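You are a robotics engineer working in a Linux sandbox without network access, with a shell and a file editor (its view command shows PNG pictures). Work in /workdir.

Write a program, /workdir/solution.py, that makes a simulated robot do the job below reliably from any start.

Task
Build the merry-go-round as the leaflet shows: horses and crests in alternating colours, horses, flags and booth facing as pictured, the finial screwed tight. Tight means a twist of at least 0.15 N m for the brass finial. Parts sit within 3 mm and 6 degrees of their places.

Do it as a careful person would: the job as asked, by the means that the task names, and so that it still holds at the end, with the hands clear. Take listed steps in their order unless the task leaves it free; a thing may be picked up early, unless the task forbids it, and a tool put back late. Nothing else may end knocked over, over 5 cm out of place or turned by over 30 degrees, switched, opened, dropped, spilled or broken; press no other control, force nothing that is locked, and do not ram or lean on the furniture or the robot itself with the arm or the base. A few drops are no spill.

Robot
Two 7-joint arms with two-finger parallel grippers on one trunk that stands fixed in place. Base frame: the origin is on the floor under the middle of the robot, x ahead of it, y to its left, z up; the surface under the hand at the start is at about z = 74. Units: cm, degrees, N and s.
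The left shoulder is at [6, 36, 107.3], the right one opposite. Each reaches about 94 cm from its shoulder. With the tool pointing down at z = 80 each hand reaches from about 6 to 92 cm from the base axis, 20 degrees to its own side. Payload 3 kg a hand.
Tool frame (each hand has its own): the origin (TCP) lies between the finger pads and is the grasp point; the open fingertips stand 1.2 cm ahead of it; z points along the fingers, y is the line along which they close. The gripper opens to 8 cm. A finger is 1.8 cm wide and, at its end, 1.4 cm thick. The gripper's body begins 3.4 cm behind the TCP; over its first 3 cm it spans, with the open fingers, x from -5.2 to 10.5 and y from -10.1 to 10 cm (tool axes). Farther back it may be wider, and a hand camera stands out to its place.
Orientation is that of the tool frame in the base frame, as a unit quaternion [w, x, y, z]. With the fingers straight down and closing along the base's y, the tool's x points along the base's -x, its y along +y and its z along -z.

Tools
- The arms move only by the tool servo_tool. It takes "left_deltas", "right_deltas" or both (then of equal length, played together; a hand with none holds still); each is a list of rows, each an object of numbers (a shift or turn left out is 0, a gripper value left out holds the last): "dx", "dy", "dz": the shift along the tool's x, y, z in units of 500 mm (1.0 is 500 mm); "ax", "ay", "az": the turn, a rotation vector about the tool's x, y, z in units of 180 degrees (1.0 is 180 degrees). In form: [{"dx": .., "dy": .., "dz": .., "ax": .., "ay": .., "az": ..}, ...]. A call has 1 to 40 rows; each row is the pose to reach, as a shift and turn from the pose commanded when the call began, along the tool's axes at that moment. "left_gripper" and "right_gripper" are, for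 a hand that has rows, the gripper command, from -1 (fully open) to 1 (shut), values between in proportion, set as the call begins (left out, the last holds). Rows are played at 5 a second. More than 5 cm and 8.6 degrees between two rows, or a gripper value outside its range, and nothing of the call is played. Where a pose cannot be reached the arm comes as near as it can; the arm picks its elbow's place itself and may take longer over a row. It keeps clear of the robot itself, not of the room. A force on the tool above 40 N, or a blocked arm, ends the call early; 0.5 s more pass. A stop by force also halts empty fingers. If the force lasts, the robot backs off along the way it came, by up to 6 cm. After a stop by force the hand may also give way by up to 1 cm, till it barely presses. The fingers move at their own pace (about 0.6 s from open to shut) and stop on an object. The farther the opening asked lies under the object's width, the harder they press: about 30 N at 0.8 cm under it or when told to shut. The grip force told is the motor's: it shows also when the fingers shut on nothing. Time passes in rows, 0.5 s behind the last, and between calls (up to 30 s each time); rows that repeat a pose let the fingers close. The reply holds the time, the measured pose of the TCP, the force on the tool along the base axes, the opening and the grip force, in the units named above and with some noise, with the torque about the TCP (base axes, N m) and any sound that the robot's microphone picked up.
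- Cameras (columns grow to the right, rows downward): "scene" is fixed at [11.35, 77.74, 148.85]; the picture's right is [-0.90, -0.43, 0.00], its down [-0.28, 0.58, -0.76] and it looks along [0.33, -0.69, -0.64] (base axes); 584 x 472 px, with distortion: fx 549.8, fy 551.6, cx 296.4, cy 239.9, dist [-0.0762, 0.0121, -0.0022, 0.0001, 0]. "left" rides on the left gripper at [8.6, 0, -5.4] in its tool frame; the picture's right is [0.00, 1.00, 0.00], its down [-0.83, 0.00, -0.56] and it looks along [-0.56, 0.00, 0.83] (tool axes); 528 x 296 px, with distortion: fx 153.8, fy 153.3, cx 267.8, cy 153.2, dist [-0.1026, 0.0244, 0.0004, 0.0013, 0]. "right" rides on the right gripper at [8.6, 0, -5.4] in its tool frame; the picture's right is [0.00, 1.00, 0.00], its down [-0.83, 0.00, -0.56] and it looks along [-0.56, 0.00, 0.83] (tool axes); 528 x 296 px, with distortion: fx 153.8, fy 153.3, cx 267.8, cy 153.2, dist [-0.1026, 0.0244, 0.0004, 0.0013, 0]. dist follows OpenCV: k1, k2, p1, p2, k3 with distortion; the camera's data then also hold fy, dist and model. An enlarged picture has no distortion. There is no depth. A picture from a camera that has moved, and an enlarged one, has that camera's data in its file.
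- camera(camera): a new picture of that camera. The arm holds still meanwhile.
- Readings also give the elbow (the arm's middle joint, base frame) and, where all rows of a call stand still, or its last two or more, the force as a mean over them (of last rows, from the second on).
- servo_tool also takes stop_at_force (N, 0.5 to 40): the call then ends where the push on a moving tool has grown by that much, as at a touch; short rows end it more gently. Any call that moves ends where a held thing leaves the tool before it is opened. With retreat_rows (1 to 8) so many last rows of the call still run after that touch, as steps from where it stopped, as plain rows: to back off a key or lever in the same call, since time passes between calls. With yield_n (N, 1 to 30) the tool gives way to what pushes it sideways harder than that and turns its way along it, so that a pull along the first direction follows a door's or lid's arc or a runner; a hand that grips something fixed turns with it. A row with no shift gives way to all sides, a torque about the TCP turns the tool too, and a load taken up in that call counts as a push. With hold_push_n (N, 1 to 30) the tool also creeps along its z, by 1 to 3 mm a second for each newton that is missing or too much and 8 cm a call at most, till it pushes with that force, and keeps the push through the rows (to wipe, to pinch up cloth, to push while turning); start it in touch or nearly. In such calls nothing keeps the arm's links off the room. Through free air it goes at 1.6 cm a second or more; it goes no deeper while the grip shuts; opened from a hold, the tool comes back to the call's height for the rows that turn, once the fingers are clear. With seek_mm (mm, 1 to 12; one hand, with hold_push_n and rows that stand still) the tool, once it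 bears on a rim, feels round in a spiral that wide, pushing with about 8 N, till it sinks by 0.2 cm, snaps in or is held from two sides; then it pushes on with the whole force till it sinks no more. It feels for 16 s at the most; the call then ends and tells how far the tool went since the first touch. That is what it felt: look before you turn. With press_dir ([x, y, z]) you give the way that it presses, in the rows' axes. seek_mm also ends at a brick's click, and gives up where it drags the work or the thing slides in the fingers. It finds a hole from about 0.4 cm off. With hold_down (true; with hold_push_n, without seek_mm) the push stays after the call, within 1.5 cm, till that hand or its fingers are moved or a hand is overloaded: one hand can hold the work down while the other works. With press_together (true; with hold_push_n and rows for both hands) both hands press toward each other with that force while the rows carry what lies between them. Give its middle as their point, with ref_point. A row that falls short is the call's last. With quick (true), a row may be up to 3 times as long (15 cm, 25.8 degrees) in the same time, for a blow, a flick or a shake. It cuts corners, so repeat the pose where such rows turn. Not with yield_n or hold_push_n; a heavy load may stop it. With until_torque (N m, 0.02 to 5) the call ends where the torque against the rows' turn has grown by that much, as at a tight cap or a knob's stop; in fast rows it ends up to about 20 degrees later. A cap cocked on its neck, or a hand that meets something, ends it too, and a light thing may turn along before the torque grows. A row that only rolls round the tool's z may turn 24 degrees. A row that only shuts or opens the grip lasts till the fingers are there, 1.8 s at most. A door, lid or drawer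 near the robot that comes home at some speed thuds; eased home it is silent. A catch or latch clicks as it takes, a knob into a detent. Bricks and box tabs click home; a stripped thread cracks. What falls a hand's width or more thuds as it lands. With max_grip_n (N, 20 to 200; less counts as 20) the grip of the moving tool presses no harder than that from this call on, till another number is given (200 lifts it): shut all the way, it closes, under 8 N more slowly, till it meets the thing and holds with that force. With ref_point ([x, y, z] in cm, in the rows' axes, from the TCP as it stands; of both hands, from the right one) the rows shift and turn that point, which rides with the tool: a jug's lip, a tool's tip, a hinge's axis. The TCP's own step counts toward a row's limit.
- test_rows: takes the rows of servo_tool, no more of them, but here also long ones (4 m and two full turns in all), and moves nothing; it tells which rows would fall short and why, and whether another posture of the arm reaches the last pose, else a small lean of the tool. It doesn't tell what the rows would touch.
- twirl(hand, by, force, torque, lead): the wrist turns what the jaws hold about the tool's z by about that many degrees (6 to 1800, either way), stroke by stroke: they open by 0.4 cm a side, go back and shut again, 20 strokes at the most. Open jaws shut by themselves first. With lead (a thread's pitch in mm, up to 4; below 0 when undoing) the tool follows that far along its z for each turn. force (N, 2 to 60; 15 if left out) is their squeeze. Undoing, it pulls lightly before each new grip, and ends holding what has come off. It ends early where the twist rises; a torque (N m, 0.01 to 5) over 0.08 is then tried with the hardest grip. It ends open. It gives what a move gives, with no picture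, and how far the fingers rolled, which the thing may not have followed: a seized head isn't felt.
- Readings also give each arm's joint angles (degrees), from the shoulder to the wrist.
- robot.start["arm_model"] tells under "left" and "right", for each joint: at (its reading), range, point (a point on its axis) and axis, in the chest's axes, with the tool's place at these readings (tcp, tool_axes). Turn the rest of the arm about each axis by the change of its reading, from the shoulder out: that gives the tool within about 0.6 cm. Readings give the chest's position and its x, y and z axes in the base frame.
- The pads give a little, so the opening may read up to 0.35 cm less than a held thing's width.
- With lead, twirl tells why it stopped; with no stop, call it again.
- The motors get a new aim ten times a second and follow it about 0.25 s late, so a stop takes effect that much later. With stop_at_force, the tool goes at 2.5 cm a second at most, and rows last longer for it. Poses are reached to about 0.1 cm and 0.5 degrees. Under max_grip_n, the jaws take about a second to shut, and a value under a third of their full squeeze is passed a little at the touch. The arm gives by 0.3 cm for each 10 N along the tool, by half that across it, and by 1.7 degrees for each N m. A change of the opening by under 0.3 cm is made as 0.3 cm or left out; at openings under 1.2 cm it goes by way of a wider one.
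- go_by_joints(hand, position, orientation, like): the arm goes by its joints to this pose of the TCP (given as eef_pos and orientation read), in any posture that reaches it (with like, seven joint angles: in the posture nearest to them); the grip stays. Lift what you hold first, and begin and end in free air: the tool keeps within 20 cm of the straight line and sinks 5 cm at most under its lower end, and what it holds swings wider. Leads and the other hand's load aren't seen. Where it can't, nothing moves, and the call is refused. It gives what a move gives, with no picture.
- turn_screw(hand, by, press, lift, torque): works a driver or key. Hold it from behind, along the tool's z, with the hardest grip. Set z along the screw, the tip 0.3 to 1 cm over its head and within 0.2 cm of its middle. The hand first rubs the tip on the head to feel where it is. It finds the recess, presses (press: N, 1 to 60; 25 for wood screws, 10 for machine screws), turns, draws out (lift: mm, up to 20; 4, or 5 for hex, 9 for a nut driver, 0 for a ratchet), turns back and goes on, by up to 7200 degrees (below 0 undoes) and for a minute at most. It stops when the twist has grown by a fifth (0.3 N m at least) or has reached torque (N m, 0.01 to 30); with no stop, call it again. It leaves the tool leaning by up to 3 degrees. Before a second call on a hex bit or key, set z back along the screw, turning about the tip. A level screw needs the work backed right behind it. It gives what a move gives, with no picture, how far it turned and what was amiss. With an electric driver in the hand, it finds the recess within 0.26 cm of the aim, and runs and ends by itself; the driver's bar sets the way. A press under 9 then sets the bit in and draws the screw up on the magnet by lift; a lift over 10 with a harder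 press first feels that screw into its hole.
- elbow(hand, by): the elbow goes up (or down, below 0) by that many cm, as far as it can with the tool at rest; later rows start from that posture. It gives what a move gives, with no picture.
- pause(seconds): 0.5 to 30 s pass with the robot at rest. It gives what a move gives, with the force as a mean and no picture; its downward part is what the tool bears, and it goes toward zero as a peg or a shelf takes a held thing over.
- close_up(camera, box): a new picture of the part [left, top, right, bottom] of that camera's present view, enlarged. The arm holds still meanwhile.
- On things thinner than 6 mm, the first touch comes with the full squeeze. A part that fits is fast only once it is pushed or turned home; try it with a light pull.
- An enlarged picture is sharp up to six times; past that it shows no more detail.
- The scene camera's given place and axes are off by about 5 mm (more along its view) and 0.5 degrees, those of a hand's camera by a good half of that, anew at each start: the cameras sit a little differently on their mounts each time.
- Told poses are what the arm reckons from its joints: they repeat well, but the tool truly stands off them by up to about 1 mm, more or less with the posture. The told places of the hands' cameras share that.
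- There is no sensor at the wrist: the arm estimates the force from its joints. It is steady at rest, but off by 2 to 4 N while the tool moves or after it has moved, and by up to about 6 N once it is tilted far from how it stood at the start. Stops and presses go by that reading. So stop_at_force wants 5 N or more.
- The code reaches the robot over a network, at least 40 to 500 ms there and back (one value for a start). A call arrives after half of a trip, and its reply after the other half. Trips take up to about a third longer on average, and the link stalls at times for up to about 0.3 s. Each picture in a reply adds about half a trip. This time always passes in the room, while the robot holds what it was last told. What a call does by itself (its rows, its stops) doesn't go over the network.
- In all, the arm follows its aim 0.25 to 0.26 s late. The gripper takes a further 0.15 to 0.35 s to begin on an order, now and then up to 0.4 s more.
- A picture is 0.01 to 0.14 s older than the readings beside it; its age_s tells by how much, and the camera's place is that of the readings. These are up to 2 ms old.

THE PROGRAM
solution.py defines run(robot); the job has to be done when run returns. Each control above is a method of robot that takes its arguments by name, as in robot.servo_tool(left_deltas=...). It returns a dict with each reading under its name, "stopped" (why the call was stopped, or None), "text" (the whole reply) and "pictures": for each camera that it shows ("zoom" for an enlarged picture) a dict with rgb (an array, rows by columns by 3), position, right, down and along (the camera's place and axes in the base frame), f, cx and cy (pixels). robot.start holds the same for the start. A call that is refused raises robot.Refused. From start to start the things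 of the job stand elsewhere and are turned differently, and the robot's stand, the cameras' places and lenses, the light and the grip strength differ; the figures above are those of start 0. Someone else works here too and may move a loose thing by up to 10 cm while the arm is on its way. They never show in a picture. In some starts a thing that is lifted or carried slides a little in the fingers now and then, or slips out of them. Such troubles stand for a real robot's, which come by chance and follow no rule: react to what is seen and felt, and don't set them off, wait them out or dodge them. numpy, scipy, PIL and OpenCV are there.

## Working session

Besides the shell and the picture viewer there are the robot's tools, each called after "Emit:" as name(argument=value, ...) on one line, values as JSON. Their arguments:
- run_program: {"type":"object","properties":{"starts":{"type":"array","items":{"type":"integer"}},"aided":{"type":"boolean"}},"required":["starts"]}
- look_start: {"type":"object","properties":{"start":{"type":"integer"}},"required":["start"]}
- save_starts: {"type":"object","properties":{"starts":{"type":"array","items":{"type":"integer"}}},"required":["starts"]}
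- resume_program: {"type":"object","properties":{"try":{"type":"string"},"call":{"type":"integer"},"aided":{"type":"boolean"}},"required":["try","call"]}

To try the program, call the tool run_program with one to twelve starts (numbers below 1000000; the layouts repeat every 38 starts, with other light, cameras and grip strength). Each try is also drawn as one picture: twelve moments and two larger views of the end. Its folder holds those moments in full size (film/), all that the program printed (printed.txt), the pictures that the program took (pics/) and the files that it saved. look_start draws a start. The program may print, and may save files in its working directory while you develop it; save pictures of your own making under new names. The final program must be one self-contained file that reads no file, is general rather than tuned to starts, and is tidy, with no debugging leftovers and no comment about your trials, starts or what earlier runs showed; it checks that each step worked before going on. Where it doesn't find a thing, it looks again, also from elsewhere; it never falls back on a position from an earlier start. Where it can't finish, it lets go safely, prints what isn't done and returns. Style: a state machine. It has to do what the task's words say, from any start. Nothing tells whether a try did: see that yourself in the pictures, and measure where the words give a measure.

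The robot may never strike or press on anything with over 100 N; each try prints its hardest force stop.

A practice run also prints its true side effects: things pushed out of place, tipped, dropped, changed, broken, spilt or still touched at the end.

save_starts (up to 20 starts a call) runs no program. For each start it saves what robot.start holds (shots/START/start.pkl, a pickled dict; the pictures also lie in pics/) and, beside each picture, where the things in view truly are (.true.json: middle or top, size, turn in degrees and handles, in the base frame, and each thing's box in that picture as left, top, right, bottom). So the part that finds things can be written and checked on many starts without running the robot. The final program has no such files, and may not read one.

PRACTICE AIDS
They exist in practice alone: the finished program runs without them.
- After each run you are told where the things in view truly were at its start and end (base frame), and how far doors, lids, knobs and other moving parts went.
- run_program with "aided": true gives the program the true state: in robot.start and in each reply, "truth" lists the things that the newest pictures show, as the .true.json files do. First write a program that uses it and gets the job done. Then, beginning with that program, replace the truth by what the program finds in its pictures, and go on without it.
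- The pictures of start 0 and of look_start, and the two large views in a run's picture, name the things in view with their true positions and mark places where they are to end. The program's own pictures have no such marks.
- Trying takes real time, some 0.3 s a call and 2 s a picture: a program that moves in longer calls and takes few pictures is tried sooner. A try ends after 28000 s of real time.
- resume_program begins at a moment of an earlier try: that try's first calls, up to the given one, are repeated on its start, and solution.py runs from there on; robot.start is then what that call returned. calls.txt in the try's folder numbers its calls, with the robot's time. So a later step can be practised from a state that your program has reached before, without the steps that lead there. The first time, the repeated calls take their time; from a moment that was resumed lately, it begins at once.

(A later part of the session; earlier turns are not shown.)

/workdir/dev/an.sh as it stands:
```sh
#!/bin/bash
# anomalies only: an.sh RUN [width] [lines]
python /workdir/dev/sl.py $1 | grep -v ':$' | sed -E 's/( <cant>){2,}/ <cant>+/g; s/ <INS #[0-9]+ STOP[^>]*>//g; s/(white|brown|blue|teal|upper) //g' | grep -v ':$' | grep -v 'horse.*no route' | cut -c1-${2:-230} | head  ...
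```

```bash
cd /workdir; cat src/00_head.py src/15_parts.py
```

```text
"""Builds the toy merry-go-round of the leaflet with two arms and their hand cameras.

Every part has a small model. Parts are found by colour, and their poses are measured by fitting
the models' edges to enlarged pictures: before each grasp, in the hand over the seat, and again
once let go. A state machine takes the parts to their seats in the leaflet's order.

Lengths are in cm and angles in degrees. A pose is a 4 x 4 matrix. A part's frame has its origin
in the middle of its underside, with z up and x to the right as one looks at its front.
"""
from contextlib import suppress
from dataclasses import dataclass, field, replace
from enum import Enum, auto
from functools import cached_property, lru_cache
from itertools import islice, product

import cv2
import numpy as np
from scipy.ndimage import gaussian_filter1d, maximum_filter
from scipy.spatial import Delaunay, cKDTree
from scipy.spatial.transform import Rotation


# ---------------------------------------------------------------- the parts

def pointing_down(x, y, z, yaw=0.0, lean=0.0):
    """The tool at a point, its camera towards -x at yaw 0; a lean lowers the camera."""
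    return standing(x, y, z, yaw) @ turn(y=180 - lean)


@dataclass
class Grip:
    """The tool's pose in a part's frame."""
    pose: np.ndarray
    width: float
    cost: float
    loose: bool              # it serves only to stand the part up or to lay it elsewhere
    grazes: bool = False     # the fingers all but touch what the part lies on


def grips(point, width, yaws, leans=(0,), backs=(0.0,), loose=False):
    """Grips with the pads' middle at a point, or drawn back from it to keep off the table."""
    return [Grip(pointing_down(*point, yaw, lean) @ shift(z=-0.4 - back), width,
                 abs(lean) / 40 + 2 * back, loose) for yaw, lean, back in product(yaws, leans, backs)]


def lengthwise(length):
    """Loose grips on both ends of a part that lies on its side."""
    return [Grip(turn(x=-90) @ grip.pose, length, grip.cost, True)
            for grip in grips((0, -length / 2, 0), length, BY_FACES, (-40, -20, 0, 20), (0, 0.6))]


def by_edges(x, z, width, thickness, leans, slant=0.0, loose=False):
    """Grips on a flat part that lies on its face, closing across it at a slant to its x."""
    def offset(yaw, lean):
        reach = 0.45 * (1 + abs(np.cos(np.radians(lean))) + abs(np.sin(np.radians(lean))))
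        return np.sign(lean * (yaw - 180)) * (reach + 0.1 - thickness / 2)

    return [Grip(shift(x, 0, z) @ turn(y=-slant) @ pointing_down(0, offset(yaw, lean), 0, yaw, lean) @ shift(z=-0.4),
                 width, 3.0, loose, True) for yaw in BY_ENDS for lean in leans]


def anyhow(thickness, pinches, spots):
    """Loose grips on a flat part that has tumbled: across it at (x, z, width, slant), or on its faces at (x, z)."""
    leans = -120, -90, -60, 60, 90, 120
    across = [by_edges(x, z, width, thickness, leans, slant, True) for x, z, width, slant in pinches]
    faces = [grips((x, 0, z), thickness, BY_FACES, range(-150, 181, 30), loose=True) for x, z in spots]
    return [replace(grip, cost=3.5) for some in across + faces for grip in some]


def booth_grips():
    """Grips on the walls or on the eaves, also off centre to keep off the table when the booth lies."""
    return [Grip(standing(0, 0, z, yaw) @ pointing_down(-np.sign(lean) * out, 0, 0, 0, lean) @ shift(z=-0.4),
                 width + eaves, abs(lean) / 40 + 2 * out + eaves, abs(lean) == 90)
            for width, yaws in ((2.6, BY_ENDS), (2.0, BY_FACES)) for z, eaves in ((2.3, 0.0), (3.6, 0.4))
            for yaw, lean, out in product(yaws, (0, -90, *SLANTS, 90), (0, 0.4, 0.75))]


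def pole_grips(lean):
    """Grips on a flag's pole, so low that the finger comes away under the pennant."""
    height = min(5.38 - 1.5 / np.sin(np.radians(abs(lean))), 3.6)
    return grips((-0.65, 0, height), 0.5, BY_ENDS, (lean,), (0, 0.4))


@dataclass(eq=False)
class Kind:
    """What is known of a sort of thing before it is seen."""
    name: str
    shape: Shape
    period: float = 360.0        # the turn after which it looks the same
    grips: list = field(default_factory=list)
    entry: float = 0.0           # how far above its seat it comes free
    holder: "Kind" = None
    tilts: tuple = ()            # at which it can lie on its side
    play: tuple = None           # the turn about x and y by which it can lean in its socket
    doubts: tuple = (0,)         # turns after which it looks nearly the same
    marks: tuple = tuple(PAINTS)  # the paints by which it is looked for

    def rests(self):
        """Its poses at rest with its middle over the origin, the upright one first."""
        poses = [turn(x=tilt) @ shift(*-self.shape.middle) for tilt in (0, *self.tilts)]
        return [raised(pose, -self.shape.lowest(pose)) for pose in poses]

    def tumbles(self):
        """Poses with its middle at the origin and any side up."""
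        tilts = [(tilt, yaw) for tilt in range(0, 181, 30) for yaw in
                 np.linspace(0, self.period, 1 + round(self.period / 33 * np.sin(np.radians(tilt))), endpoint=False)]
        return [turn(x=tilt) @ turn(z=yaw) @ shift(*-self.shape.middle) for tilt, yaw in tilts]

    def spun(self, pose, angle):
        """A pose turned about the plumb line through its middle."""
        middle = shift(*carry(pose, self.shape.middle))
        return middle @ turn(z=angle) @ inv(middle) @ pose

    def alike(self, pose):
        return [pose @ turn(z=angle) for angle in np.arange(0, 360, self.period)]

    def mistakable(self, pose):
        poses = [pose @ turn(z=angle) for angle in self.doubts]
        return [raised(other, self.shape.lowest(pose) - self.shape.lowest(other)) for other in poses]


def plinth_shape():
    peg = loft((hexagon(2.0), 2.2), (hexagon(2.0), 5.6), (hexagon(1.7), 5.8), crease=0.4)
    sockets = [socket(2.64, 2.04, 0.98).at(BOOTH_SEAT)] + [socket(2.44, 0.44, 0.98).at(s) for s in FLAG_SEATS]
    lawn = [p for p in grid(np.linspace(-7, 7, 6), np.linspace(-7.5, 6.5, 6)) if norm(p) > 5]
    return (prism(rectangle(-8.48, 8.48, -11.48, 8.07), 0, 1.6, crease=0.5) + peg + joined(sockets)
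            + lathe((4.23, 1.6), (4.23, 2.2), count=48) + dabs("wood", ring(3.2, 12), 2.2)
            + dabs("green", lawn + [(-2.8, -10.5), (-2.8, -9)], 1.6))


def disc_shape(radius, thickness, hub_radius, height, hole, paint, socket_shape):
    return (lathe((radius, 0), (radius, thickness), count=72) + sixfold(socket_shape)
            + lathe((hub_radius, thickness), (hub_radius, height)) + line(hexagon(hole), height)
            + dabs(paint, ring(hub_radius - 0.3, 12), height)
            + dabs(paint, ring(hub_radius, 12), (thickness + height) / 2)
            + dabs("wood", np.r_[ring(3.5, 6), ring(radius - 1, 6)], thickness))


def canopy_shape():
    slope = shift(5.8, 0, 0.4) @ turn(y=25.5)
    seam = line([(0, 0), (-4.85, 0)], closed=False).at(slope)
    stripe = dabs("red", [(-0.8, 0), (-2.5, 0)]).at(turn(z=15) @ slope)
    return (lathe((5.8, 0), (5.8, 0.4), (1.4, 2.5), (1.4, 3.5), count=48) + line(ring(0.36, 12), 3.5)
            + sixfold(seam + seam.at(turn(z=30)) + stripe) + dabs("red", ring(0.9, 6), 3.5)
            + sixfold(dabs("grey", [(-0.8, 0), (-2.5, 0)]).at(turn(z=45) @ slope)))


def column_shape():
    head = loft((hexagon(1.6), 6.4), (hexagon(1.6), 7.7), (hexagon(1.25), 7.9), crease=0.6)
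    bands = [lathe((1.71, z - 0.18), (1.71, z + 0.18)) for z in (2.0, 3.9, 5.8)]
    return (lathe((1.7, 0), (1.7, 6.4)) + head + joined(bands)
            + lathe((0.3, 7.9), (0.3, 11.0), (0.18, 11.1), count=12, crease=0)
            + joined(dabs("yellow", ring(1.7, 12), z) for z in (1.0, 2.95, 4.85))
            + dabs("yellow", ring(1.35, 6), 6.4))


def horse_shape(coat):
    outline = [
        (-0.45, 0), (0.45, 0), (0.6, 0.15), (0.6, 0.96), (0.3, 0.96), (0.3, 2.88), (0.97, 3.03),
        (1.75, 2.8), (1.63, 2.1), (1.94, 2.05), (2.07, 3.05), (1.42, 3.3), (1.48, 3.66),
        (1.79, 4.51), (2.21, 4.31), (2.43, 4.6), (1.58, 5.6), (1.48, 5.27), (1.34, 5.29),
        (0.87, 4.21), (0.3, 4.34), (0.3, 7.8), (-0.3, 7.8), (-0.3, 4.34), (-0.8, 4.25),
        (-1.38, 3.93), (-1.39, 4.01), (-1.95, 4.01), (-2.29, 3.23), (-2.09, 2.85), (-1.51, 3.51),
        (-1.38, 3.25), (-1.67, 2.35), (-2.29, 1.79), (-2.07, 1.55), (-1.35, 2.08), (-0.72, 2.96),
        (-0.3, 2.89), (-0.3, 0.96), (-0.6, 0.96), (-0.6, 0.15)]
    hide = [(-1.0, 3.7), (-1.1, 3.2), (-1.3, 2.6), (-0.6, 3.25), (0, 3.1), (0.6, 3.25), (1.0, 3.5),
            (1.1, 3.9), (1.4, 4.4), (1.6, 4.8)]
    return cut_out(outline, 0.6, dabs(coat, hide) + dabs("yellow", [(0, z) for z in (2.1, 5.0, 5.7, 6.4, 7.1)]))


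def crest_shape(paint):
    outline = mirrored([(0.85, 0), (1.0, 0.15), (1.0, 0.75), (3.2, 0.75), (3.2, 1.85), (3.07, 2.2),
                        (2.8, 2.42), (2.4, 2.5), (2.0, 2.42), (1.72, 2.25), (1.45, 2.67),
                        (1.03, 2.96), (0.55, 3.14), (0, 3.2)])
    oval = line(ring(1, 16) * (0.9, 0.76) + (0, 2.0)) + line([(-3.2, 0.96), (3.2, 0.96)], closed=False)
    ground = mirrored([(2.9, 1.2), (2.2, 1.2), (1.3, 1.17), (2.4, 2.1), (1.3, 2.2), (0.9, 2.7)])
    return cut_out(outline, 0.4, oval + dabs(paint, ground))


def flag_shape():
    outline = [(-1.1, 0), (1.1, 0), (1.2, 0.1), (1.2, 0.94), (-0.4, 0.94), (-0.4, 5.2), (2.1, 6.1),
               (-0.4, 7.0), (-0.4, 7.2), (-0.9, 7.2), (-0.9, 0.94), (-1.2, 0.94), (-1.2, 0.1)]
    return cut_out(outline, 0.4, line([(-0.4, 5.2), (-0.4, 7.0)], closed=False)
                   + dabs("brown", [(0, 5.7), (0, 6.1), (0, 6.5), (0.6, 6.1), (1.2, 6.1)])
                   + dabs("yellow", [(-0.65, z) for z in (2, 3.5, 5, 6.5)]))


def booth_shape():
    body = prism(centred(2.6, 2.0), 0, 3.75) + loft((centred(3.0, 2.4), 3.75), (centred(1.2, 0.02), 4.75), crease=0.6)
    pane = grid((-0.5, 0, 0.5), (2.1, 2.4, 2.7))
    window = line(rectangle(-0.8, 0.8, 1.85, 2.95), 1) + dabs("blue", pane, 1)
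    walls = dabs("wood", pane, -1) + joined(dabs("wood", pane[::2], side).at(turn(y=90)) for side in (-1.3, 1.3))
    return (body + (window + walls).at(turn(x=90))
            + dabs("red", grid((-1.05, 0, 1.05), (-0.6, 0, 0.6)), 4.25) + dabs("red", centred(2.7, 2.05), 3.92))


def finial_shape():
    return (lathe((0.9, 0), (0.9, 0.9), count=24) + lathe((1.29, 0.9), (1.29, 1.9), count=24)
            + lathe((1.1, 1.9), (0.89, 2.3), (0.6, 2.53), (0.3, 2.62), count=24, crease=0.5)
            + lathe((0.3, 2.62), (0.3, 2.93), (0.08, 3.32), count=12, crease=0)
            + dabs("yellow", ring(0.9, 6), 0.4) + dabs("yellow", ring(1.29, 8), 1.4)
            + dabs("yellow", ring(0.89, 6), 2.3))


def mat_shape():
    inside, outside = np.linspace(-12, 12, 5), np.linspace(-10, 10, 3)
    return (prism(centred(MAT_SIDE, MAT_SIDE), 0, MAT_HEIGHT, crease=0.3) + dabs("grey", grid(inside, inside), MAT_HEIGHT)
            + dabs("wood", np.r_[grid((-15.5, 15.5), outside), grid(outside, (-15.5, 15.5))]))


def leaflet_shape():
    plan = rectangle(9.4, 15.3, 1.3, 8.0)
    sheet = (prism(rectangle(-21, 21, 0, 29.7), -0.3, 0, crease=0.3) + line(plan)
             + dabs("green", [(12.3, 1.9), (14.6, 2), (-3, 2.4), (-17.5, 21.5), (-13.5, 21)])
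             + dabs("grey", grid((-19.5, -10, 4.5, 19), (2, 6, 12))))
    return sheet.at(shift(z=0.7) @ turn(x=60)) + dabs("wood", grid(np.linspace(-18, 18, 7), (-2.5,)))


MAT_SIDE, MAT_HEIGHT = 27.6, 0.7
BOOTH_SEAT = shift(-6.2, -9.5, 1.6)
FLAG_SEATS = shift(6.0, -9.9, 1.6), shift(0.8, -9.9, 1.6)
HORSE_SEATS = [turn(z=60 * k) @ shift(0, -5.4, 0.6) for k in range(6)]
CREST_SEATS = [turn(z=60 * k) @ shift(0, -6.8, 0.5) for k in range(6)]
ALL_ROUND, BY_FLATS, BY_ENDS, BY_FACES = range(0, 360, 15), range(30, 360, 60), (90, 270), (0, 180)
SLANTS, STEEP = (*range(-65, -25, 5), *range(25, 70, 5)), (-65, -60, 45, 50, 55, 60, 65)

MAT = Kind("mat", mat_shape(), 90)
LEAFLET = Kind("leaflet", leaflet_shape())
HORSE_HOLDER = Kind("horse holder", socket(1.24, 0.64, 0.9), 180)
CREST_HOLDER = Kind("crest holder", socket(2.04, 0.44, 0.7), 180)
FLAG_HOLDER = Kind("flag holder", socket(2.44, 0.44, 0.9), 180)
PLINTH = Kind("plinth", plinth_shape(), grips=grips((0, 0, 4.2), 2.0, BY_FLATS))
PLATFORM = Kind("platform", disc_shape(7.6, 0.6, 1.8, 2.2, 2.04, "red", HORSE_HOLDER.shape.at(HORSE_SEATS[0])),
                60, grips((0, 0, 1.7), 3.6, ALL_ROUND), entry=3.6)
DECK = Kind("upper deck", disc_shape(8.0, 0.5, 1.7, 1.6, 1.64, "yellow", CREST_HOLDER.shape.at(CREST_SEATS[0])),
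            60, grips((0, 0, 1.55), 3.4, ALL_ROUND), entry=4.7)
CANOPY = Kind("canopy", canopy_shape(), 60, grips((0, 0, 3.4), 2.8, ALL_ROUND), entry=4.2)
COLUMN = Kind("column", column_shape(), 60,
              grips((0, 0, 7.6), 1.6, BY_FLATS) + grips((0, 0, 5.0), 3.4, ALL_ROUND, (45, 50, 55), loose=True),
              entry=1.4, tilts=(90,), doubts=(0, 15, 30, 45))
HORSES = [Kind(f"{name} horse", horse_shape(coat),
               grips=grips((0, 0, 6.85), 0.6, BY_ENDS) + grips((0, 0, 6.9), 0.6, BY_ENDS, SLANTS)
               + by_edges(0, 6.9, 0.6, 0.6, STEEP)
               + anyhow(0.6, [(0, 6.9, 0.6, 0), (0, 0.3, 1.2, 0), (-0.1, 3.1, 4.36, 0), (0, 3.03, 4.35, -29),
                              (0.1, 3.14, 5.49, 32), (-0.24, 3.57, 5.44, 50)], [(0, 6.9), (0, 0.6)]),
               entry=0.9, holder=HORSE_HOLDER, tilts=(90,), play=(0, 5.5), doubts=(0, 180))
          for name, coat in (("white", "grey"), ("brown", "brown"))]
CRESTS = [Kind(f"{paint} crest", crest_shape(paint), 180,
               grips((0, 0, 2.2), 0.4, BY_FACES, backs=(0, 1.15)) + grips((0, 0, 2.5), 0.4, BY_FACES, (-45, 45))
               + grips((0, 0, 1.6), 6.4, BY_ENDS, loose=True)
               + grips((0, 0, 1.5), 6.4, BY_ENDS, SLANTS, (0.8,), loose=True)
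               + by_edges(0, 1.7, 6.4, 0.4, STEEP, loose=True)
               + anyhow(0.4, [(0, 1.5, 6.4, 0), (0, -0.3, 2.0, 0), (0, 1.6, 3.2, 90), (2.45, 1.62, 1.75, 90)],
                        [(0, 1.3), (2.3, 1.5)]),
               entry=0.7, holder=CREST_HOLDER, tilts=(90,), play=(8, 0)) for paint in ("blue", "teal")]
FINIAL = Kind("finial", finial_shape(), 30,
              grips((0, 0, 1.45), 2.58, range(0, 360, 30)) + lengthwise(3.3)
              + grips((0, 0, 1.45), 2.58, BY_ENDS, (-115, -100, -85, *SLANTS, 85, 100, 115), (0, 0.2, 0.7), loose=True),
              entry=0.7, tilts=(90, 130, 67))
BOOTH = Kind("booth", booth_shape(), grips=booth_grips() + lengthwise(4.8),
             entry=1.0, tilts=(88,), doubts=(0, 90, 180, 270), marks=("red",))
FLAG = Kind("flag", flag_shape(),
            grips=[grip for lean in SLANTS if abs(lean) >= 30 for grip in pole_grips(lean)]
            + by_edges(-0.65, 3.2, 0.5, 0.4, STEEP)
            + anyhow(0.4, [(-0.65, 3.2, 0.5, 0), (0, 0.47, 2.4, 0), (0.6, 6.1, 3.0, 0), (0.7, 0.47, 0.94, 90)],
                     [(0, 0.6), (0.2, 6.1)]),
            entry=1.0, holder=FLAG_HOLDER, tilts=(90,), play=(4.5, 0), doubts=(0, 180))

DISCS = PLATFORM, DECK, CANOPY

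# The kinds of one form, with their number, by the side of the plinth on which they are laid out.
KIT = {"left": [([MAT], 1), ([PLATFORM], 1), ([CANOPY], 1), (HORSES, 6)],
       "right": [([MAT], 1), ([DECK], 1), ([COLUMN], 1), (CRESTS, 6), ([FLAG], 2), ([BOOTH], 1), ([FINIAL], 1)]}


def family_of(kind):
    return next((kinds for kinds in (HORSES, CRESTS) if kind in kinds), [kind])
```

```bash
cd /workdir; cat src/40_world.py
```

```text
# ---------------------------------------------------------------- what stands where

# By how much a pose may be off, as shifts and turns in the base axes.
ROUGH = (0.6, 0.6, 0.15, 1.5, 1.5, 8)
CLOSE = (0.2, 0.2, 0.1, 0.5, 0.5, 2)


@dataclass(eq=False)
class Thing:
    """A thing that has been seen. Its carrier, if any, is an arm or another thing."""
    kind: Kind
    local: np.ndarray
    carrier: object = None

    @property
    def pose(self):
        return self.local if self.carrier is None else self.carrier.pose @ self.local

    @pose.setter
    def pose(self, pose):
        self.local = pose if self.carrier is None else inv(self.carrier.pose) @ pose

    @property
    def middle(self):
        return carry(self.pose, self.kind.shape.middle)

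    @property
    def skin(self):
        return carry(self.pose, self.kind.shape.skin)

    def pass_to(self, carrier):
        pose, self.carrier = self.pose, carrier
        self.pose = pose

    @property
    def root(self):
        return self.carrier.root if isinstance(self.carrier, Thing) else self

    def rides_on(self, carrier):
        return self is carrier or self.carrier is carrier or (
            isinstance(self.carrier, Thing) and self.carrier.rides_on(carrier))


class World:
    """The table and all that has been seen on it."""

    def __init__(self, table):
        self.table = table
        self.things = []
        self.clutter = np.zeros((0, 3))

    def add(self, kind, pose):
        self.things.append(Thing(kind, pose))
        return self.things[-1]

    def all_of(self, *kinds):
        return [thing for thing in self.things if thing.kind in kinds]

    def level(self, points):
        """The height of the table or the mat under each point."""
        flat = np.array(points, float)[..., :2]
        heights = np.full(flat.shape[:-1], self.table)
        for mat in self.all_of(MAT):
            inside = np.abs((flat - mat.pose[:2, 3]) @ mat.pose[:2, :2]).max(-1) < MAT_SIDE / 2
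            heights = np.where(inside, self.table + MAT_HEIGHT, heights)
        return heights

    def cover(self, view, middle, radius, without=()):
        """The triangles that may stand between a camera and a ball."""
        eye = view.camera[:3, 3]
        ray, triangles = middle - eye, [carry(view.tool, hand_triangles(view.gap))] if view.gap is not None else []
        for thing in self.things:
            pose = view.tool @ thing.local if isinstance(thing.carrier, Arm) else thing.pose
            offset = carry(pose, thing.kind.shape.middle) - eye
            in_line = norm(np.clip(offset @ ray / (ray @ ray), 0, 1) * ray - offset) < thing.kind.shape.radius + radius
            if in_line and thing.kind is not MAT and thing not in without:
                triangles.append(carry(pose, thing.kind.shape.triangles))
        return np.concatenate([np.zeros((0, 3, 3)), *triangles])

    def sightings(self, shape, pose, views, without=()):
        """The views that may show a shape, each with what may hide it."""
        middle = carry(pose, shape.middle)
        return [(shape, view, self.cover(view, middle, shape.radius + 1, without)) for view in views
                if view.frames(middle, -0.7 * shape.radius * view.scale(middle))]

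    def measure(self, shape, pose, views, spread, without=(), **options):
        return fit(self.sightings(shape, pose, views, without), pose, spread, **options)

    def group(self, thing):
        return [other for other in self.things if other.rides_on(thing)]

    def locate(self, thing, views, spread, poses=None, alone=False, keep=True, **options):
        """Measures a thing, alone or with all that rides on it, and keeps the pose if it is credible.

        Of several poses to begin with, the first is preferred where the views cannot tell.
        """
        group = [thing] if alone else self.group(thing)
        shape = joined(other.kind.shape.at(inv(thing.pose) @ other.pose) for other in group)
        found = best((self.measure(shape, pose, views, spread, group, **options) for pose in poses or [thing.pose]), 0.04)
        if keep and found.is_fair:
            thing.pose = found.pose if thing.carrier else self.laid_flat(thing.kind, found.pose)
        return found

    def laid_flat(self, kind, pose):
        """The exact pose of a flat part that is seen lying on the table or a mat; any other pose as it is."""
        middle, face = carry(pose, kind.shape.middle), pose[:3, 1] * np.sign(pose[2, 1])
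        flat = shift(*middle) @ turn(*np.degrees(np.cross(face, (0, 0, 1)))) @ shift(*-middle) @ pose
        flat = raised(flat, float(self.level(middle)) - kind.shape.lowest(flat))
        is_flat = np.abs(carry(flat, kind.shape.ends) - carry(pose, kind.shape.ends)).max() < 0.35
        return flat if kind.holder and lies(pose) and is_flat else pose

    def recognise(self, kind, pose, views, without=()):
        """The kind of this form whose paint is seen at a pose; the given one where that is unclear."""
        def evidence(other):
            found = self.measure(other.shape, pose, views, [0.01] * 6, without, tries=0)
            return found.paint * found.dabs + 2 * (other is kind)

        return max(family_of(kind), key=evidence)

    def fresh_pixels(self, view, paint):
        """A mask of a view without the leaflet and the patches where known parts show a paint."""
        mask = np.ones(view.size[::-1], np.uint8)
        for thing in self.things:
            shape = thing.kind.shape
            marks = thing.skin[::20] if thing.kind is LEAFLET else carry(thing.pose, shape.dabs[shape.paints == paint])
            marks = marks[view.frames(marks, -50)]
            if len(marks) and thing.kind is not MAT:
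                hull = cv2.convexHull(view.project(marks).astype(np.int32))
                cv2.fillConvexPoly(mask, hull, 0)
                cv2.polylines(mask, [hull], True, 0, int(view.scale(thing.middle)) + 2)
        return mask

    def paint_peaks(self, kind, rest, views, centre, reach, lifts):
        """Poses round a centre, so high over the ground, at which a kind's paints stand out; the likeliest first."""
        shape = kind.shape
        step = max(shape.radius / 12, 0.25)
        rim, half = int(1.2 * shape.radius / step) + 6, int(reach / step)
        axis = step * np.arange(-half - rim, half + rim + 1)
        places = (grid(axis, axis) + centre[:2]).reshape(len(axis), len(axis), 2)
        places = np.dstack([places, self.level(places)])
        paints = sorted(set(shape.paints) & {PAINT[name] for name in kind.marks})
        masks = {paint: [self.fresh_pixels(view, paint) for view in views] for paint in paints}

        @lru_cache(None)
        def layer(paint, height):
            points = places + (0, 0, height * step)
            total, weight = 0.0, 0.5 * len(views)
            for view, mask in zip(views, masks[paint]):
                pixels = view.project(points).astype(np.float32)
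                seen = cv2.remap(mask, pixels, None, cv2.INTER_NEAREST) * view.scale(centre)
                total += seen * view.feature(view.level(centre, 0.7 * step), pixels, 2 + paint)
                weight += seen
            return total / weight

        def share(paint, points):
            cells = np.rint(points / step).astype(int) + (rim, rim, 0)
            return np.mean([layer(paint, z)[x:x + 2 * half + 1, y:y + 2 * half + 1] for x, y, z in cells], axis=0)

        def score(pose):
            marks = [carry(turn(z=yaw) @ pose, shape.dabs) for yaw in range(0, 360, 15)]
            inside = np.max([np.mean([np.log(share(paint, points[shape.paints == paint]) + 0.1) for paint in paints], 0)
                             for points in marks], axis=0)
            around = np.c_[ring(1.2 * shape.radius + 1, 12), np.full(12, carry(pose, shape.middle)[2])]
            return (np.exp(inside) - 0.1) * (1 - min((share(paint, around) for paint in paints), key=np.mean))

        scores = np.array([score(raised(rest, lift)) for lift in lifts])
        peaks = (scores >= maximum_filter(scores, (3, 9, 9))) & (scores > 0.08)
        middles = np.array([places[rim:-rim, rim:-rim] + (0, 0, lift) for lift in lifts])
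        return [shift(*place) @ rest for place in middles[peaks][np.argsort(-scores[peaks])]]

    def settle(self, kind, poses, views, askew, without=()):
        """The best fit of a thing near any of some poses, turned any way round; askew, it needn't rest on the ground."""
        shape = kind.shape
        sightings = self.sightings(shape, poses[0], views, without)
        if not sightings:
            return Fit()
        slack = max(shape.radius / 10, 0.35)
        spread = np.array([slack, slack, 0.2, 2.0, 2.0, 8]) / np.repeat([1, max(shape.radius / 8, 1)], 3)
        spread += askew * np.array([0.1, 0.1, 0.3, 8, 8, 0])
        steps = RANDOM.normal(size=(1500 if askew else 300, 6)) * spread * (1, 1, askew, askew, askew, 1)
        trials = []
        for pose in poses:
            for yaw in np.arange(0, 360 if tilt_of(pose) > 15 else kind.period, 2.5 * spread[5]):
                problem = posing(sightings, kind.spun(pose, yaw), spread)
                values, score = problem.best_step(np.zeros(6), steps, slack / 2 * (1 + askew))
                trials.append((score, problem.poses_for(values)[0]))
        trials.sort(key=lambda trial: -trial[0])
        spread *= 0.5, 0.5, 1, 1, 1, 0.5
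        found = best(fit(sightings, pose, spread, tries=1 + 2 * askew) for _, pose in trials[:2 + len(poses)])
        if found.edges < 0.35:
            return found
        poses = [kind.spun(found.pose, 180), *kind.mistakable(found.pose)]
        return best([found, *(fit(sightings, pose, spread, tries=1) for pose in poses)])

    def resettle(self, thing, views, least_edges):
        """Tells whether a part is seen near its place in some other pose, at rest or tumbled, and keeps that pose."""
        kind, middle = thing.kind, thing.middle
        rests = [shift(*middle[:2], self.level(middle)) @ rest for rest in kind.rests()]
        for askew, poses in ((False, rests), (True, [shift(*middle) @ pose for pose in kind.tumbles()])):
            found = self.settle(kind, poses, views, askew, [thing])
            if found.is_fair and found.edges > least_edges and not self.is_taken(kind, found.pose, thing):
                thing.pose = self.laid_flat(kind, found.pose)
                return True
        return False

    def is_taken(self, kind, pose, but=None):
        """Whether a known part is where a thing would be."""
        middle = carry(pose, kind.shape.middle)
        return any(norm(thing.middle - middle) < 1.2 or np.linalg.norm(thing.skin - middle, axis=1).min() < 0.3
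                   for thing in self.things if thing.kind.grips and thing is not but)

    def gather(self, kinds, count, views, centre, reach, askew=False):
        """Adds so many things of one form from round a centre, as far as they are seen.

        A thing that has fallen may be askew: it may lie on others or lean on them.
        """
        added, doubtful = [], []
        lifts = np.arange(0.4, 16, 1.2) if askew else [0.0]

        def add(kind, found):
            if len(added) < count and not self.is_taken(kind, found.pose):
                added.append(self.add(self.recognise(kind, found.pose, views), self.laid_flat(kind, found.pose)))

        for rest, kind in product(kinds[0].rests(), kinds):
            tried, misses, peaks = [], 0, None
            while len(added) < count and misses < 5:
                peaks = peaks or iter(self.paint_peaks(kind, rest, views, centre, reach, lifts))
                pose = next((pose for pose in peaks if not self.is_taken(kind, pose)
                             and not any(near(pose, other, 0.7, 1) for other in tried)), None)
                if pose is None:
                    break
                tried.append(pose)
                found = self.settle(kind, [pose], views, askew)
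                if found.is_sure and not self.is_taken(kind, found.pose):
                    add(kind, found)
                    peaks = None
                else:
                    misses += 0.5 if found.is_fair else 1
                    doubtful += [(kind, found)] * bool(found.is_fair)
        for kind, found in sorted(doubtful, key=lambda guess: -guess[1].merit):
            add(kind, found)
        for thing in added:
            is_on_mat = abs(thing.pose[2, 3] - self.table - MAT_HEIGHT) < 0.4
            if thing.kind.holder and is_on_mat and tilt_of(thing.pose) < 10 and not self.holder_of(thing):
                self.add(thing.kind.holder, standing(*thing.pose[:3, 3], yaw_of(thing.pose)))
        self.clutter = self.clutter[self.is_unexplained(self.clutter)]
        return added

    def lacks(self, kind):
        """How many things of a kind's form have not been found."""
        count = sum(count for kit in KIT.values() for kinds, count in kit if kind in kinds)
        return max(count - len(self.all_of(*family_of(kind))), 0)

    def take_stock(self, kind, views, centre):
        """Renews the poses and paints of the loose parts of a kind's form round a centre; forgets those not seen."""
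        for thing in self.all_of(*family_of(kind)):
            if thing.carrier is None and norm((thing.middle - centre)[:2]) < 15:
                if self.locate(thing, views, ROUGH, thing.kind.mistakable(thing.pose)).edges > 0.58:
                    thing.kind = self.recognise(thing.kind, thing.pose, views, [thing])
                else:
                    self.things.remove(thing)

    def find_again(self, thing, views):
        """Looks for a thing that has been pushed aside with all that rides on it."""
        starts = (shift(x, y) @ thing.pose for x, y in sorted(grid((0, -7, 7), (0, -7, 7)), key=norm))
        fits = (self.locate(thing, views, (3, 3, 0.1, 0.3, 0.3, 10), [pose], keep=False, tries=3) for pose in starts)
        found = next((found for found in fits if found.edges > 0.55), None)
        if found:
            thing.pose = found.pose
        return found is not None

    def holder_of(self, thing):
        return next((holder for holder in self.all_of(thing.kind.holder)
                     if norm(holder.pose[:3, 3] - thing.pose[:3, 3]) < 1), None)

    def is_unexplained(self, places):
        """Which places are well away from all known things."""
        known = np.concatenate([np.zeros((1, 2)), *(thing.skin[:, :2] for thing in self.things)])
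        return cKDTree(known).query(places[:, :2])[0] > 2

    def find_clutter(self, views, centre, reach):
        """Takes for an obstacle what stands beside the mats and is brightly coloured in every view."""
        axis, heights = np.arange(-reach, reach + 0.1, 1.5), np.arange(1, 17, 1.5)
        places = grid(axis, axis) + centre[:2]
        places = places[self.is_unexplained(places)]
        points = np.array([np.c_[places, np.full(len(places), self.table + z)] for z in heights])
        framed = np.array([view.frames(points) for view in views])
        plain = np.array([sum(view.feature(1, view.project(points), 2 + PAINT[name]) for name in ("wood", "grey"))
                          for view in views])
        solid = (framed.sum(0) >= 3) & ((framed * plain).max(0) < 0.6)
        self.clutter = np.concatenate([self.clutter, points[np.logical_and.accumulate(solid)]])


def find_cast(views, plinth):
    """By how much a camera's hues are off, from the plinth's paints."""
    offsets, usual = [], np.array([samples[0] for samples in PAINTS.values()])
    for view in views:
        sight = Sight(PLINTH.shape, plinth.pose, view, np.zeros((0, 3, 3)))
        columns, rows = np.rint(view.project(sight.dabs)).astype(int).T
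        offsets.extend(hues(view.rgb[rows, columns]) - usual[sight.paints])
    return np.median(offsets, axis=0)


def find_mount(world, plinth, views, pad_view):
    """Fits where a camera sits on its hand, together with the plinth's pose. Changes the views."""
    if len(world.sightings(PLINTH.shape, plinth.pose, views)) < max(len(views), 2):
        return MOUNT, Fit()
    pads = [(pad_shape(pad_view.gap), pad_view, np.zeros((0, 3, 3)))]
    seen = fit(pads, pad_view.tool, (0.3, 0.3, 0.3, 0.1, 0.1, 0.1), tries=4).pose
    mount = inv(seen) @ pad_view.camera
    for view in (*views, pad_view):
        view.mount = mount
    sightings = world.sightings(PLINTH.shape, plinth.pose, views, [plinth])
    start = fit(sightings, plinth.pose, (0.5, 0.5, 0.4, 0.1, 0.1, 1.5)).pose

    def poses_for(values):
        poses = [start @ twist(values[:6])] * len(views) + [pad_view.tool]
        return [view.camera @ inv(twist(values[6:])) @ inv(view.camera) @ pose
                for view, pose in zip((*views, pad_view), poses)]

    spread = (0.3, 0.3, 0.3, 0.05, 0.05, 1, 0.15, 0.15, 0.15, 0.4, 0.4, 0.4)
    found = Problem(sightings + pads, poses_for, spread).adjust(np.zeros(12), (6, 4, 2.5, 2))
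    found.pose = start @ twist(found.values[:6])
    return mount @ twist(found.values[6:]), found
```

```bash
cd /workdir; cat dev/tail.py; cat dev/sl.py; cat dev/st.py; dev/an.sh 034_start80 260 50
```

```text
# ======================= development harness
import pickle, time, os, io, traceback
np.set_printoptions(precision=2,suppress=True,linewidth=200)
LOGF=open('log.txt','w',buffering=1)
def log(*a): print(*a,file=LOGF)
KINDS={k.name:k for k in [MAT,LEAFLET,HORSE_HOLDER,CREST_HOLDER,FLAG_HOLDER,PLINTH,PLATFORM,DECK,CANOPY,COLUMN,*HORSES,*CRESTS,FINIAL,BOOTH,FLAG]}
LAST=['']
class Proxy:
    def __init__(s,robot): s.r=robot; s.n=0; s.start=robot.start; s.Refused=robot.Refused; s.truth=robot.start.get('truth')
    def __getattr__(s,name):
        f=getattr(s.r,name)
        def g(**k):
            s.n+=1
            try: r=f(**k)
            except s.Refused as e:
                log('  #%d %s REFUSED %s'%(s.n,name,e)); raise
            if r.get('truth'): s.truth=r['truth']
            LAST[0]=r.get('text','')
            if name not in('camera','close_up','test_rows'):
                h=k.get('hand') or ('left' if 'left_deltas' in k else 'right')
                log('  #%d %s %s rows %d t %.0f pos'%(s.n,name,h[0],len(k.get(h+'_deltas',[])),r.get('clock',0)),np.array(r[h+'_eef_pos']),'F',np.array(r[h+'_force']).round(1),'Tz %.2f'%r[h+'_torque'][2],'gap',r[h+'_finger_gap'],'gf',r[h+'_grip_force'],'J',np.array(r[h+'_joint angles']).round().astype(int),('STOP '+str(r['stopped'])) if r['stopped'] else '',' '.join(l for l in r['text'].split('\n') if not l.startswith(('left_','right_','clock','chest')))[:300] if (name!='servo_tool' or r['stopped'] or 'sound' in r['text']) else '')
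            return r
        return g
class Pk(pickle.Pickler):
    def persistent_id(s,o):
        if isinstance(o,Kind): return ('k',o.name)
        if isinstance(o,Proxy): return ('r',0)
        if isinstance(o,State): return ('s',o.name)
        if isinstance(o,type) and globals().get(o.__name__) is o: return ('c',o.__name__)
def unpickle(path,robot):
    class U(pickle.Unpickler):
        def persistent_load(s,p): return {'k':lambda:KINDS[p[1]],'r':lambda:robot,'s':lambda:State[p[1]],'c':lambda:globals()[p[1]]}[p[0]]()
    return U(open(path,'rb')).load()
NV=[0]; JOB=[None]
_view_of=Arm.view_of
def view_of(self,picture):
    v=_view_of(self,picture); v.n=self.robot.n if self.robot.n else -1-(self.name=='right')
    pic={k:picture[k] for k in ('f','fy','cx','cy','dist') if k in picture}
    with open('views.pkl','ab') as f: pickle.dump(dict(n=v.n,hand=self.name,pic=pic,png=cv2.imencode('.png',v.rgb)[1],tool=v.tool,gap=v.gap,mount=v.mount,cast=v.cast,joints=self.joints,truth=self.robot.truth),f)
    return v
Arm.view_of=view_of
TN={'plinth':'plinth','platform':'platform','horse':'horse','column':'column','deck':'deck','crest':'crest','finial':'finial','booth':'booth','flag':'flag','canopy':'canopy'}
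def versus(thing):
    T=[t for t in (JOB[0].robot.truth or []) if thing.kind.name.split()[-1] in t['name']]
    if not T: return ''
    t=min(T,key=lambda t:norm(thing.middle-t['centre']))
    return 'TRUE err %s yaw %.1f tilt %s'%(thing.middle-t['centre'],wrap(yaw_of(thing.pose)-t['yaw'],thing.kind.period),t.get('tilt'))
_locate=World.locate
def locate(self,thing,views,spread,poses=None,**o):
    before=thing.pose; t=time.process_time(); f=_locate(self,thing,views,spread,poses,**o)
    fr=o.get('frame'); fr=shift(*thing.middle) if fr is None else fr
    log('    fit %-11s v%s s%.2f e %.2f p %.2f n %4.0f%s'%(thing.kind.name,[v.n for v in views],spread[0],f.edges,f.paint,f.support,'' if f.is_fair else ' BAD'),'d',untwist(inv(fr)@f.pose@inv(before)@fr) if f.pose is not None else None,'lean %.1f'%tilt_of(f.pose) if f.pose is not None and thing.kind.holder else '',versus(thing),'%.1fs'%(time.process_time()-t))
    with open('fits.pkl','ab') as g: pickle.dump(dict(views=[v.n for v in views],kind=thing.kind.name,before=before,pose=f.pose,world=[(x.kind.name,x.pose,x.rides_on(thing)) for x in self.things]),g)
    return f
World.locate=locate
_gather=World.gather
def gather(self,kinds,count,views,centre,reach,askew=False):
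    t=time.process_time(); got=_gather(self,kinds,count,views,centre,reach,askew)
    log('  gather',kinds[0].name,'%d/%d'%(len(got),count),'%.0fs'%(time.process_time()-t))
    for g in got: log('      ',g.kind.name,g.middle,'yaw %.0f tilt %.0f'%(yaw_of(g.pose),tilt_of(g.pose)),versus(g))
    return got
World.gather=gather
_find_route=find_route
_cf=Arm.can_follow
def can_follow(self,poses):
    r=_cf(self,poses)
    if not r: log("  CANT follow",len(poses),LAST[0][:260].replace("\n"," "))
    return r
Arm.can_follow=can_follow
def find_route(world,arm,goal,gap):
    r=_find_route(world,arm,goal,gap)
    if r is None: log('  NO ROUTE',arm.name,goal[:3,3],'yaw %.0f tilt %.0f'%(wrap(yaw_of(goal)-180),180-tilt_of(goal)))
    return r
_rib=rib_shift
def rib_shift(*a):
    r=_rib(*a); log('  ribs %.1f height %.2f'%(r,JOB[0].height())); return r
_fm=find_mount
def find_mount(*a):
    m,f=_fm(*a); log('  mount',untwist(inv(MOUNT)@m),'e %.2f p %.2f'%(f.edges,f.paint)); return m,f
def run(robot):
    px=Proxy(robot); cfg=eval(open('/workdir/dev/cfg.txt').read())
    if cfg.get('resume'):
        job,state,px.n=unpickle(cfg['resume'],px)
        for arm in job.arms.values(): arm.readings.update(robot.start)
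        for q in job.seats: q.__dict__.setdefault('pinches',0)
        for k,v in vars(Job(Proxy(type('R',(),dict(start={**job.arms['left'].readings,'pictures':{n:a.lens for n,a in job.arms.items()}},Refused=None))))).items(): job.__dict__.setdefault(k,v)
    else: job,state=Job(px),State.FIND_PLINTH
    JOB[0]=job; os.makedirs('st',exist_ok=True); t0=time.time()
    try:
        if cfg.get('hook'): exec(open(cfg['hook']).read(),globals()); state=hook(job,state)
        while state is not State.DONE:
            for arm in job.arms.values():
                for k in ('pictures','truth','text'): arm.readings.pop(k,None)
                arm.lens={**arm.lens,'rgb':np.broadcast_to(np.uint8(0),arm.lens['rgb'].shape)}
            if state in (State.PLAN,State.ALIGN,State.SCREW,State.SEARCH,State.INSPECT,State.CARRY,State.PUT_BACK,State.SURVEY,State.RECOVER,State.STRAIGHTEN):
                with open('st/%04d_%s.pkl'%(px.n,state.name),'wb') as f: vs=job.move and job.move.views; job.move and setattr(job.move,'views',[]); Pk(f).dump((job,state,px.n)); job.move and setattr(job.move,'views',vs)
            if state.name==cfg.get('until') or sum(s.thing is not None for s in job.seats)>=cfg.get('seats',99) or time.time()-t0>cfg.get('limit',2400): break
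            m=job.move; t=time.process_time()
            log('%s call %d real %.0f'%(state.name,px.n,time.time()-t0),*(() if state is not State.APPROACH else (m.thing.kind.name,m.arm.name,'seat' if m.seat in job.seats else 'REST','at',m.thing.middle,'yaws %.0f %.0f leans %.0f %.0f cost %.2f %s'%(wrap(yaw_of(m.pick)-180),wrap(yaw_of(m.place)-180),180-tilt_of(m.pick),180-tilt_of(m.place),m.cost,m.posture))))
            STATE[0]=state.name
            if state is State.STRAIGHTEN: log('  PINCH',job.seats.index(m.seat),m.arm.name,'yaw %.0f lean %.0f cost %.1f'%(wrap(yaw_of(m.place)-180),180-tilt_of(m.place),m.cost))
            if state is State.PLAN and cfg.get('skip'):
                q=job.next_seat()
                if q and q.attempts>=cfg['skip'] and (q.kind.holder or q.kind is BOOTH): log('  SKIP',q.kind.name); print('SKIP',q.kind.name); job.seats.remove(q); job.missing=[]
            try: state=getattr(job,state.name.lower())()
            except Dropped: state=State.RECOVER
    except Exception:
        log(traceback.format_exc()); print('CRASH',traceback.format_exc()[-300:])
    job.report(); print('seated',sum(s.thing is not None for s in job.seats),'attempts',''.join('%x'%s.attempts for s in job.seats),'pinches',''.join('%x'%s.pinches for s in job.seats),'calls',px.n,'real %.0f cpu %.0f'%(time.time()-t0,time.process_time()),'MB',__import__('resource').getrusage(0).ru_maxrss//1024)
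    if cfg.get('after'): exec(open(cfg['after']).read(),globals()); after(job)
# ---- deliberate drops
CFG=eval(open('/workdir/dev/cfg.txt').read()); STATE=['']; DROPS=[None]
_fly=Job.fly
def fly(self,arm,goal,gap=None):
    if DROPS[0] is None:
        import re; m=re.search(r'start(\d+)',os.getcwd()); log('  cwd',os.getcwd()) if not m else 0
        DROPS[0]=dict(CFG.get('drops',{}).get(int(m[1]) if m else -1,{}))
    k=self.seats.index(self.move.seat) if self.move and self.move.seat in self.seats else None
    if arm.load and k in DROPS[0] and STATE[0]=='CARRY':
        route=find_route(self.world,arm,goal,arm.gap)
        if route:
            share=DROPS[0].pop(k); arm.play(route[:max(1,int(share*len(route)))]); log('  DROP',arm.load.kind.name,arm.load.middle,'over',arm.load.skin[:,2].min()-self.world.table)
            arm.play([arm.aim],gap=arm.gap+1.0); arm.play([arm.aim]*2,gap=0.0)
    return _fly(self,arm,goal,gap)
Job.fly=fly
"""short log: python dev/sl.py RUNGLOB [v]"""
import sys,re,glob
for d in sorted(glob.glob('/workdir/runs/'+sys.argv[1]+'*')):
    print('==',d.split('/')[-1]); out=''; state=''
    for l in open(d+'/log.txt'):
        l=l.rstrip(); w=l.split()
        if not w: continue
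        if re.match(r'[A-Z_]+ call',l):
            state=w[0]
            if state=='APPROACH':
                if out: print(out)
                m=re.match(r'APPROACH call (\d+) real (\d+) (.*) (left|right) (seat|REST) at \[(.*)\] yaws (\S+) (\S+) leans (\S+) (\S+)',l)
                out='#%s %s %s%s y%s>%s'%(m[1],m[3],m[4][0],' REST' if m[5]=='REST' else '',m[7],m[8])+(' l%s>%s'%(m[9],m[10]) if max(float(m[9]),float(m[10]))>3 else '')+':'
            elif state not in('PLAN','GRASP','CARRY','ALIGN','INSERT','RELEASE','CHECK','SURVEY','CALIBRATE','LIFT','REGRIP','SCREW'): out+=' '+state.replace('STRAIGHTEN','P')
            continue
        if w[0]=='fit':
            m=re.search(r'fit (.*?) +v\[(.*?)\] s(\S+) e (\S+) p (\S+) n +(\d+)( BAD)? d (\[.*?\]|None)',l)
            dd=[float(x) for x in m[8].strip('[]').split()] if m[8]!='None' else [0]*6
            big=max(map(abs,dd[:3]))>0.2 or max(map(abs,dd[3:]))>2.5
            t=re.search(r'TRUE err \[(.*?)\] yaw (\S+)',l); off=t and (max(abs(float(x)) for x in t[1].split())>0.2 or abs(float(t[2]))>2)
            if m[1]!='leaflet' and (float(m[4])<(0.5 if m[1] in ('plinth','canopy','finial','flag') or state=='INSPECT' else 0.62) or m[7] or (big and not (m[1]=='finial' and max(map(abs,dd[:5]))<3)) or off): out+=' [%s %s v%s e%s p%s%s%s%s]'%(state[:3],m[1].split()[-1],m[2].split(',')[-1].strip(),m[4],m[5],m[7] or '',' d'+re.sub(' +',' ',m[8]) if big else '',' TRUE '+re.sub(' +',' ',t[1])+' y'+t[2] if off else '')
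        elif w[0]=='gather':
            a,b=w[-2].split('/')
            if a!=b or state=='SEARCH': out+=' {%s %s}'%(w[-3],w[-2])
        elif w[0][0]=='#':
            if 'STOP' in l: out+=' <%s %s STOP %s>'%(state[:3],w[0],l.split('STOP')[1][:int(sys.argv[2]) if len(sys.argv)>2 else 14].strip())
            elif 'REFUSED' in l: out+=' <'+l.strip()[:200]+'>'
            elif re.search('sound|thud|heard',l): out+=' <%s sound>'%w[0]
        elif w[0]=='ribs': out+=' r%s/%s'%(w[1],w[3])
        elif w[0]=='PINCH': out+='(%s%s)'%(w[1],w[2][0])
        elif w[0]=='mount': out+=' m'+w[-3]
        elif w[0]=='CANT': out+=' <cant>'
        elif w[0]=='NO': out+=' <%s no route>'%state[:3]
        elif 'tilt' in l and l.startswith('       '):
            m=re.search(r'tilt (\d+)',l)
            if int(m[1])>3 or state=='SEARCH': out+=' (%s)'%re.sub(' +',' ',l.split('TRUE')[0].strip())
        else: out+='\n'+l[:200]
    print(out)
import sys; sys.path.insert(0,'/workdir/dev')
import lib; from vf import *
def loadstate(r,n):
    path=glob.glob(rdir(r)+'/st/%04d_*.pkl'%n)[0]
    class U(pickle.Unpickler):
        def persistent_load(s,p): return {'k':lambda:KINDS[p[1]],'r':lambda:None,'s':lambda:State[p[1]],'c':lambda:getattr(lib,p[1])}[p[0]]()
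    job=U(open(path,'rb')).load()[0]
    for a in job.arms.values():
        a.__dict__.setdefault("load",None)
        tool,points,_=a.chain.forward(a.chain.at); a.chain.shoulder,a.chain.wrist=points[1],carry(inv(tool),points[4])
    return job
def why(job,room,tool,gap):
    out=[]
    for t in job.world.things+['clutter']:
        w=World(job.world.table); w.things=job.world.all_of(MAT)
        if t=='clutter': w.clutter=job.world.clutter
        else: w.things=w.things+[t]
        try: c=Room(w).of_hand(tool,gap)
        except Exception: continue
        if c<0.6: out.append((t if t=='clutter' else t.kind.name,round(c,2)))
    return out
def show(m,t):
    if m is None: return 'NONE %.0fs'%(time.time()-t)
    return '%s %s%s y%.0f>%.0f l%.0f>%.0f c%.1f %.0fs'%(m.thing.kind.name,m.arm.name[0],'' if m.posture is None else '@%d'%m.posture[0],wrap(yaw_of(m.pick)-180),wrap(yaw_of(m.place)-180),180-tilt_of(m.pick),180-tilt_of(m.place),m.cost,time.time()-t)
def goto(job,m):
    a=m.arm
    if m.posture is not None: a.aim=rest_pose(a); j=m.posture
    else: j=a.joints
    p=Path([a.aim],[j]).on_to(a.chain,raised(m.pick,10),m.pick,raised(m.pick,10),raised(m.place,10),m.place,drawn_back(m.place,6))
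    for o in job.arms.values():
        o.aim=rest_pose(o); o.readings[o.name+'_joint angles']=rest_postures(o)[0]
    if p: a.aim=p.poses[-1]; a.readings[a.name+'_joint angles']=p.postures[-1]
def land(W,th,pose):
    k=th.kind; mid=carry(pose,k.shape.middle); t=tilt_of(pose)
    if t<20: return standing(*pose[:2,3],W.level(pose[:3,3]),yaw_of(pose))
    if k.holder and abs(pose[2,1])<0.99:
        f=pose[:3,1]*(np.sign(pose[2,1]) or 1); ax=np.cross(f,(0,0,1)); pose=shift(*mid)@turn(*(unit(ax)*np.degrees(np.arccos(f[2]))))@shift(*-mid)@pose
    return raised(pose,float(W.level(mid))-k.shape.lowest(pose))
def dryrun(job,quiet=False,upto=99):
    W=job.world; out=[]; job.is_tight=True; job.failed=[]; fails=0
    for n in range(60):
        seat=job.next_seat()
        if seat is None or job.seats.index(seat)>=upto: break
        if not job.free(seat.kind): W.add(seat.kind,seat.pose); out.append('unseen '+seat.kind.name); continue
        t=time.time(); seat.attempts+=1; m=next(filter(None,job.moves_for(seat)),None)
        if not quiet or m is None or (m.seat is not seat and m.thing.kind is not PLINTH) or m.cost>5 or time.time()-t>10: out.append(('' if m is None or m.seat is seat else 'SEAT ' if m.seat in job.seats else 'REST%d '%tilt_of(m.seat.pose))+(seat.kind.name+' ' if m is None else '')+show(m,t))
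        if m is None: seat.attempts+=2
        if m is None and seat.attempts>5 or seat.attempts>9: job.free(seat.kind)[-1].pose=seat.pose; out.append('GIVEUP')
        if m is None: continue
        for o in job.seats:
            if o.thing is m.thing: o.vacate()
        goto(job,m); m.thing.pose=m.seat.pose if m.seat.base or m.thing.kind is PLINTH else land(W,m.thing,m.seat.pose)
    return out
== 034_start80
 FIND_PLINTH m0.79 m0.86 (canopy [53.39 9.85 76.27] yaw 20 tilt 6) (finial [ 56.03 -41.35 75.91] yaw 167 tilt 89)
#58 plinth r REST y-7>0: [APP plinth v64 e0.19 p0.46 BAD d[ 0.93 1.46 -0.04 1.14 -0.13 -0.77]] SEARCH [SEA plinth v86 e0.84 p0.98 d[-5.13 2.4 0.04 0.11 0.15 -0.85]]
#86 platform l y-7>7: <CAR no route>
#151 horse l y0>112: [CHE horse v171 e0.60 p0.50]
#212 horse l y-0>-68: INSPECT <#243 go_by_joints REFUSED it found no way there; nothing moved>
#253 column r y17>-7: [APP column v259 e0.91 p0.90 d[-0.04 -0.04 0.04 0.04 -0.01 3.83]]
#461 finial r y1>-9: [REG plinth v486 e0.77 p0.88 d[ 0.05 -0.01 -0.02 -0.03 -0.02 -2.6 ]] r0.0/0.20 r0.0/0.14 r0.0/0.03 <SCR #562 STOP stopped in ro> r4.5/0.05 r3.8/-0.01
#581 booth r REST y81>-90: [ALI booth v594 e0.45 p0.61] [ALI booth v596 e0.51 p0.64] [CHE booth v601 e0.14 p0.05 BAD d[ 0.76 1.05 0.05 -0.35 0.32 0.74]] [CHE booth v604 e0.10 p0.07 BAD d[ 0.82 -1.79 0.21 0.34 0.36 0.71]] [CHE booth v604 e0.08 p0.05 BAD d[ 0.79
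```

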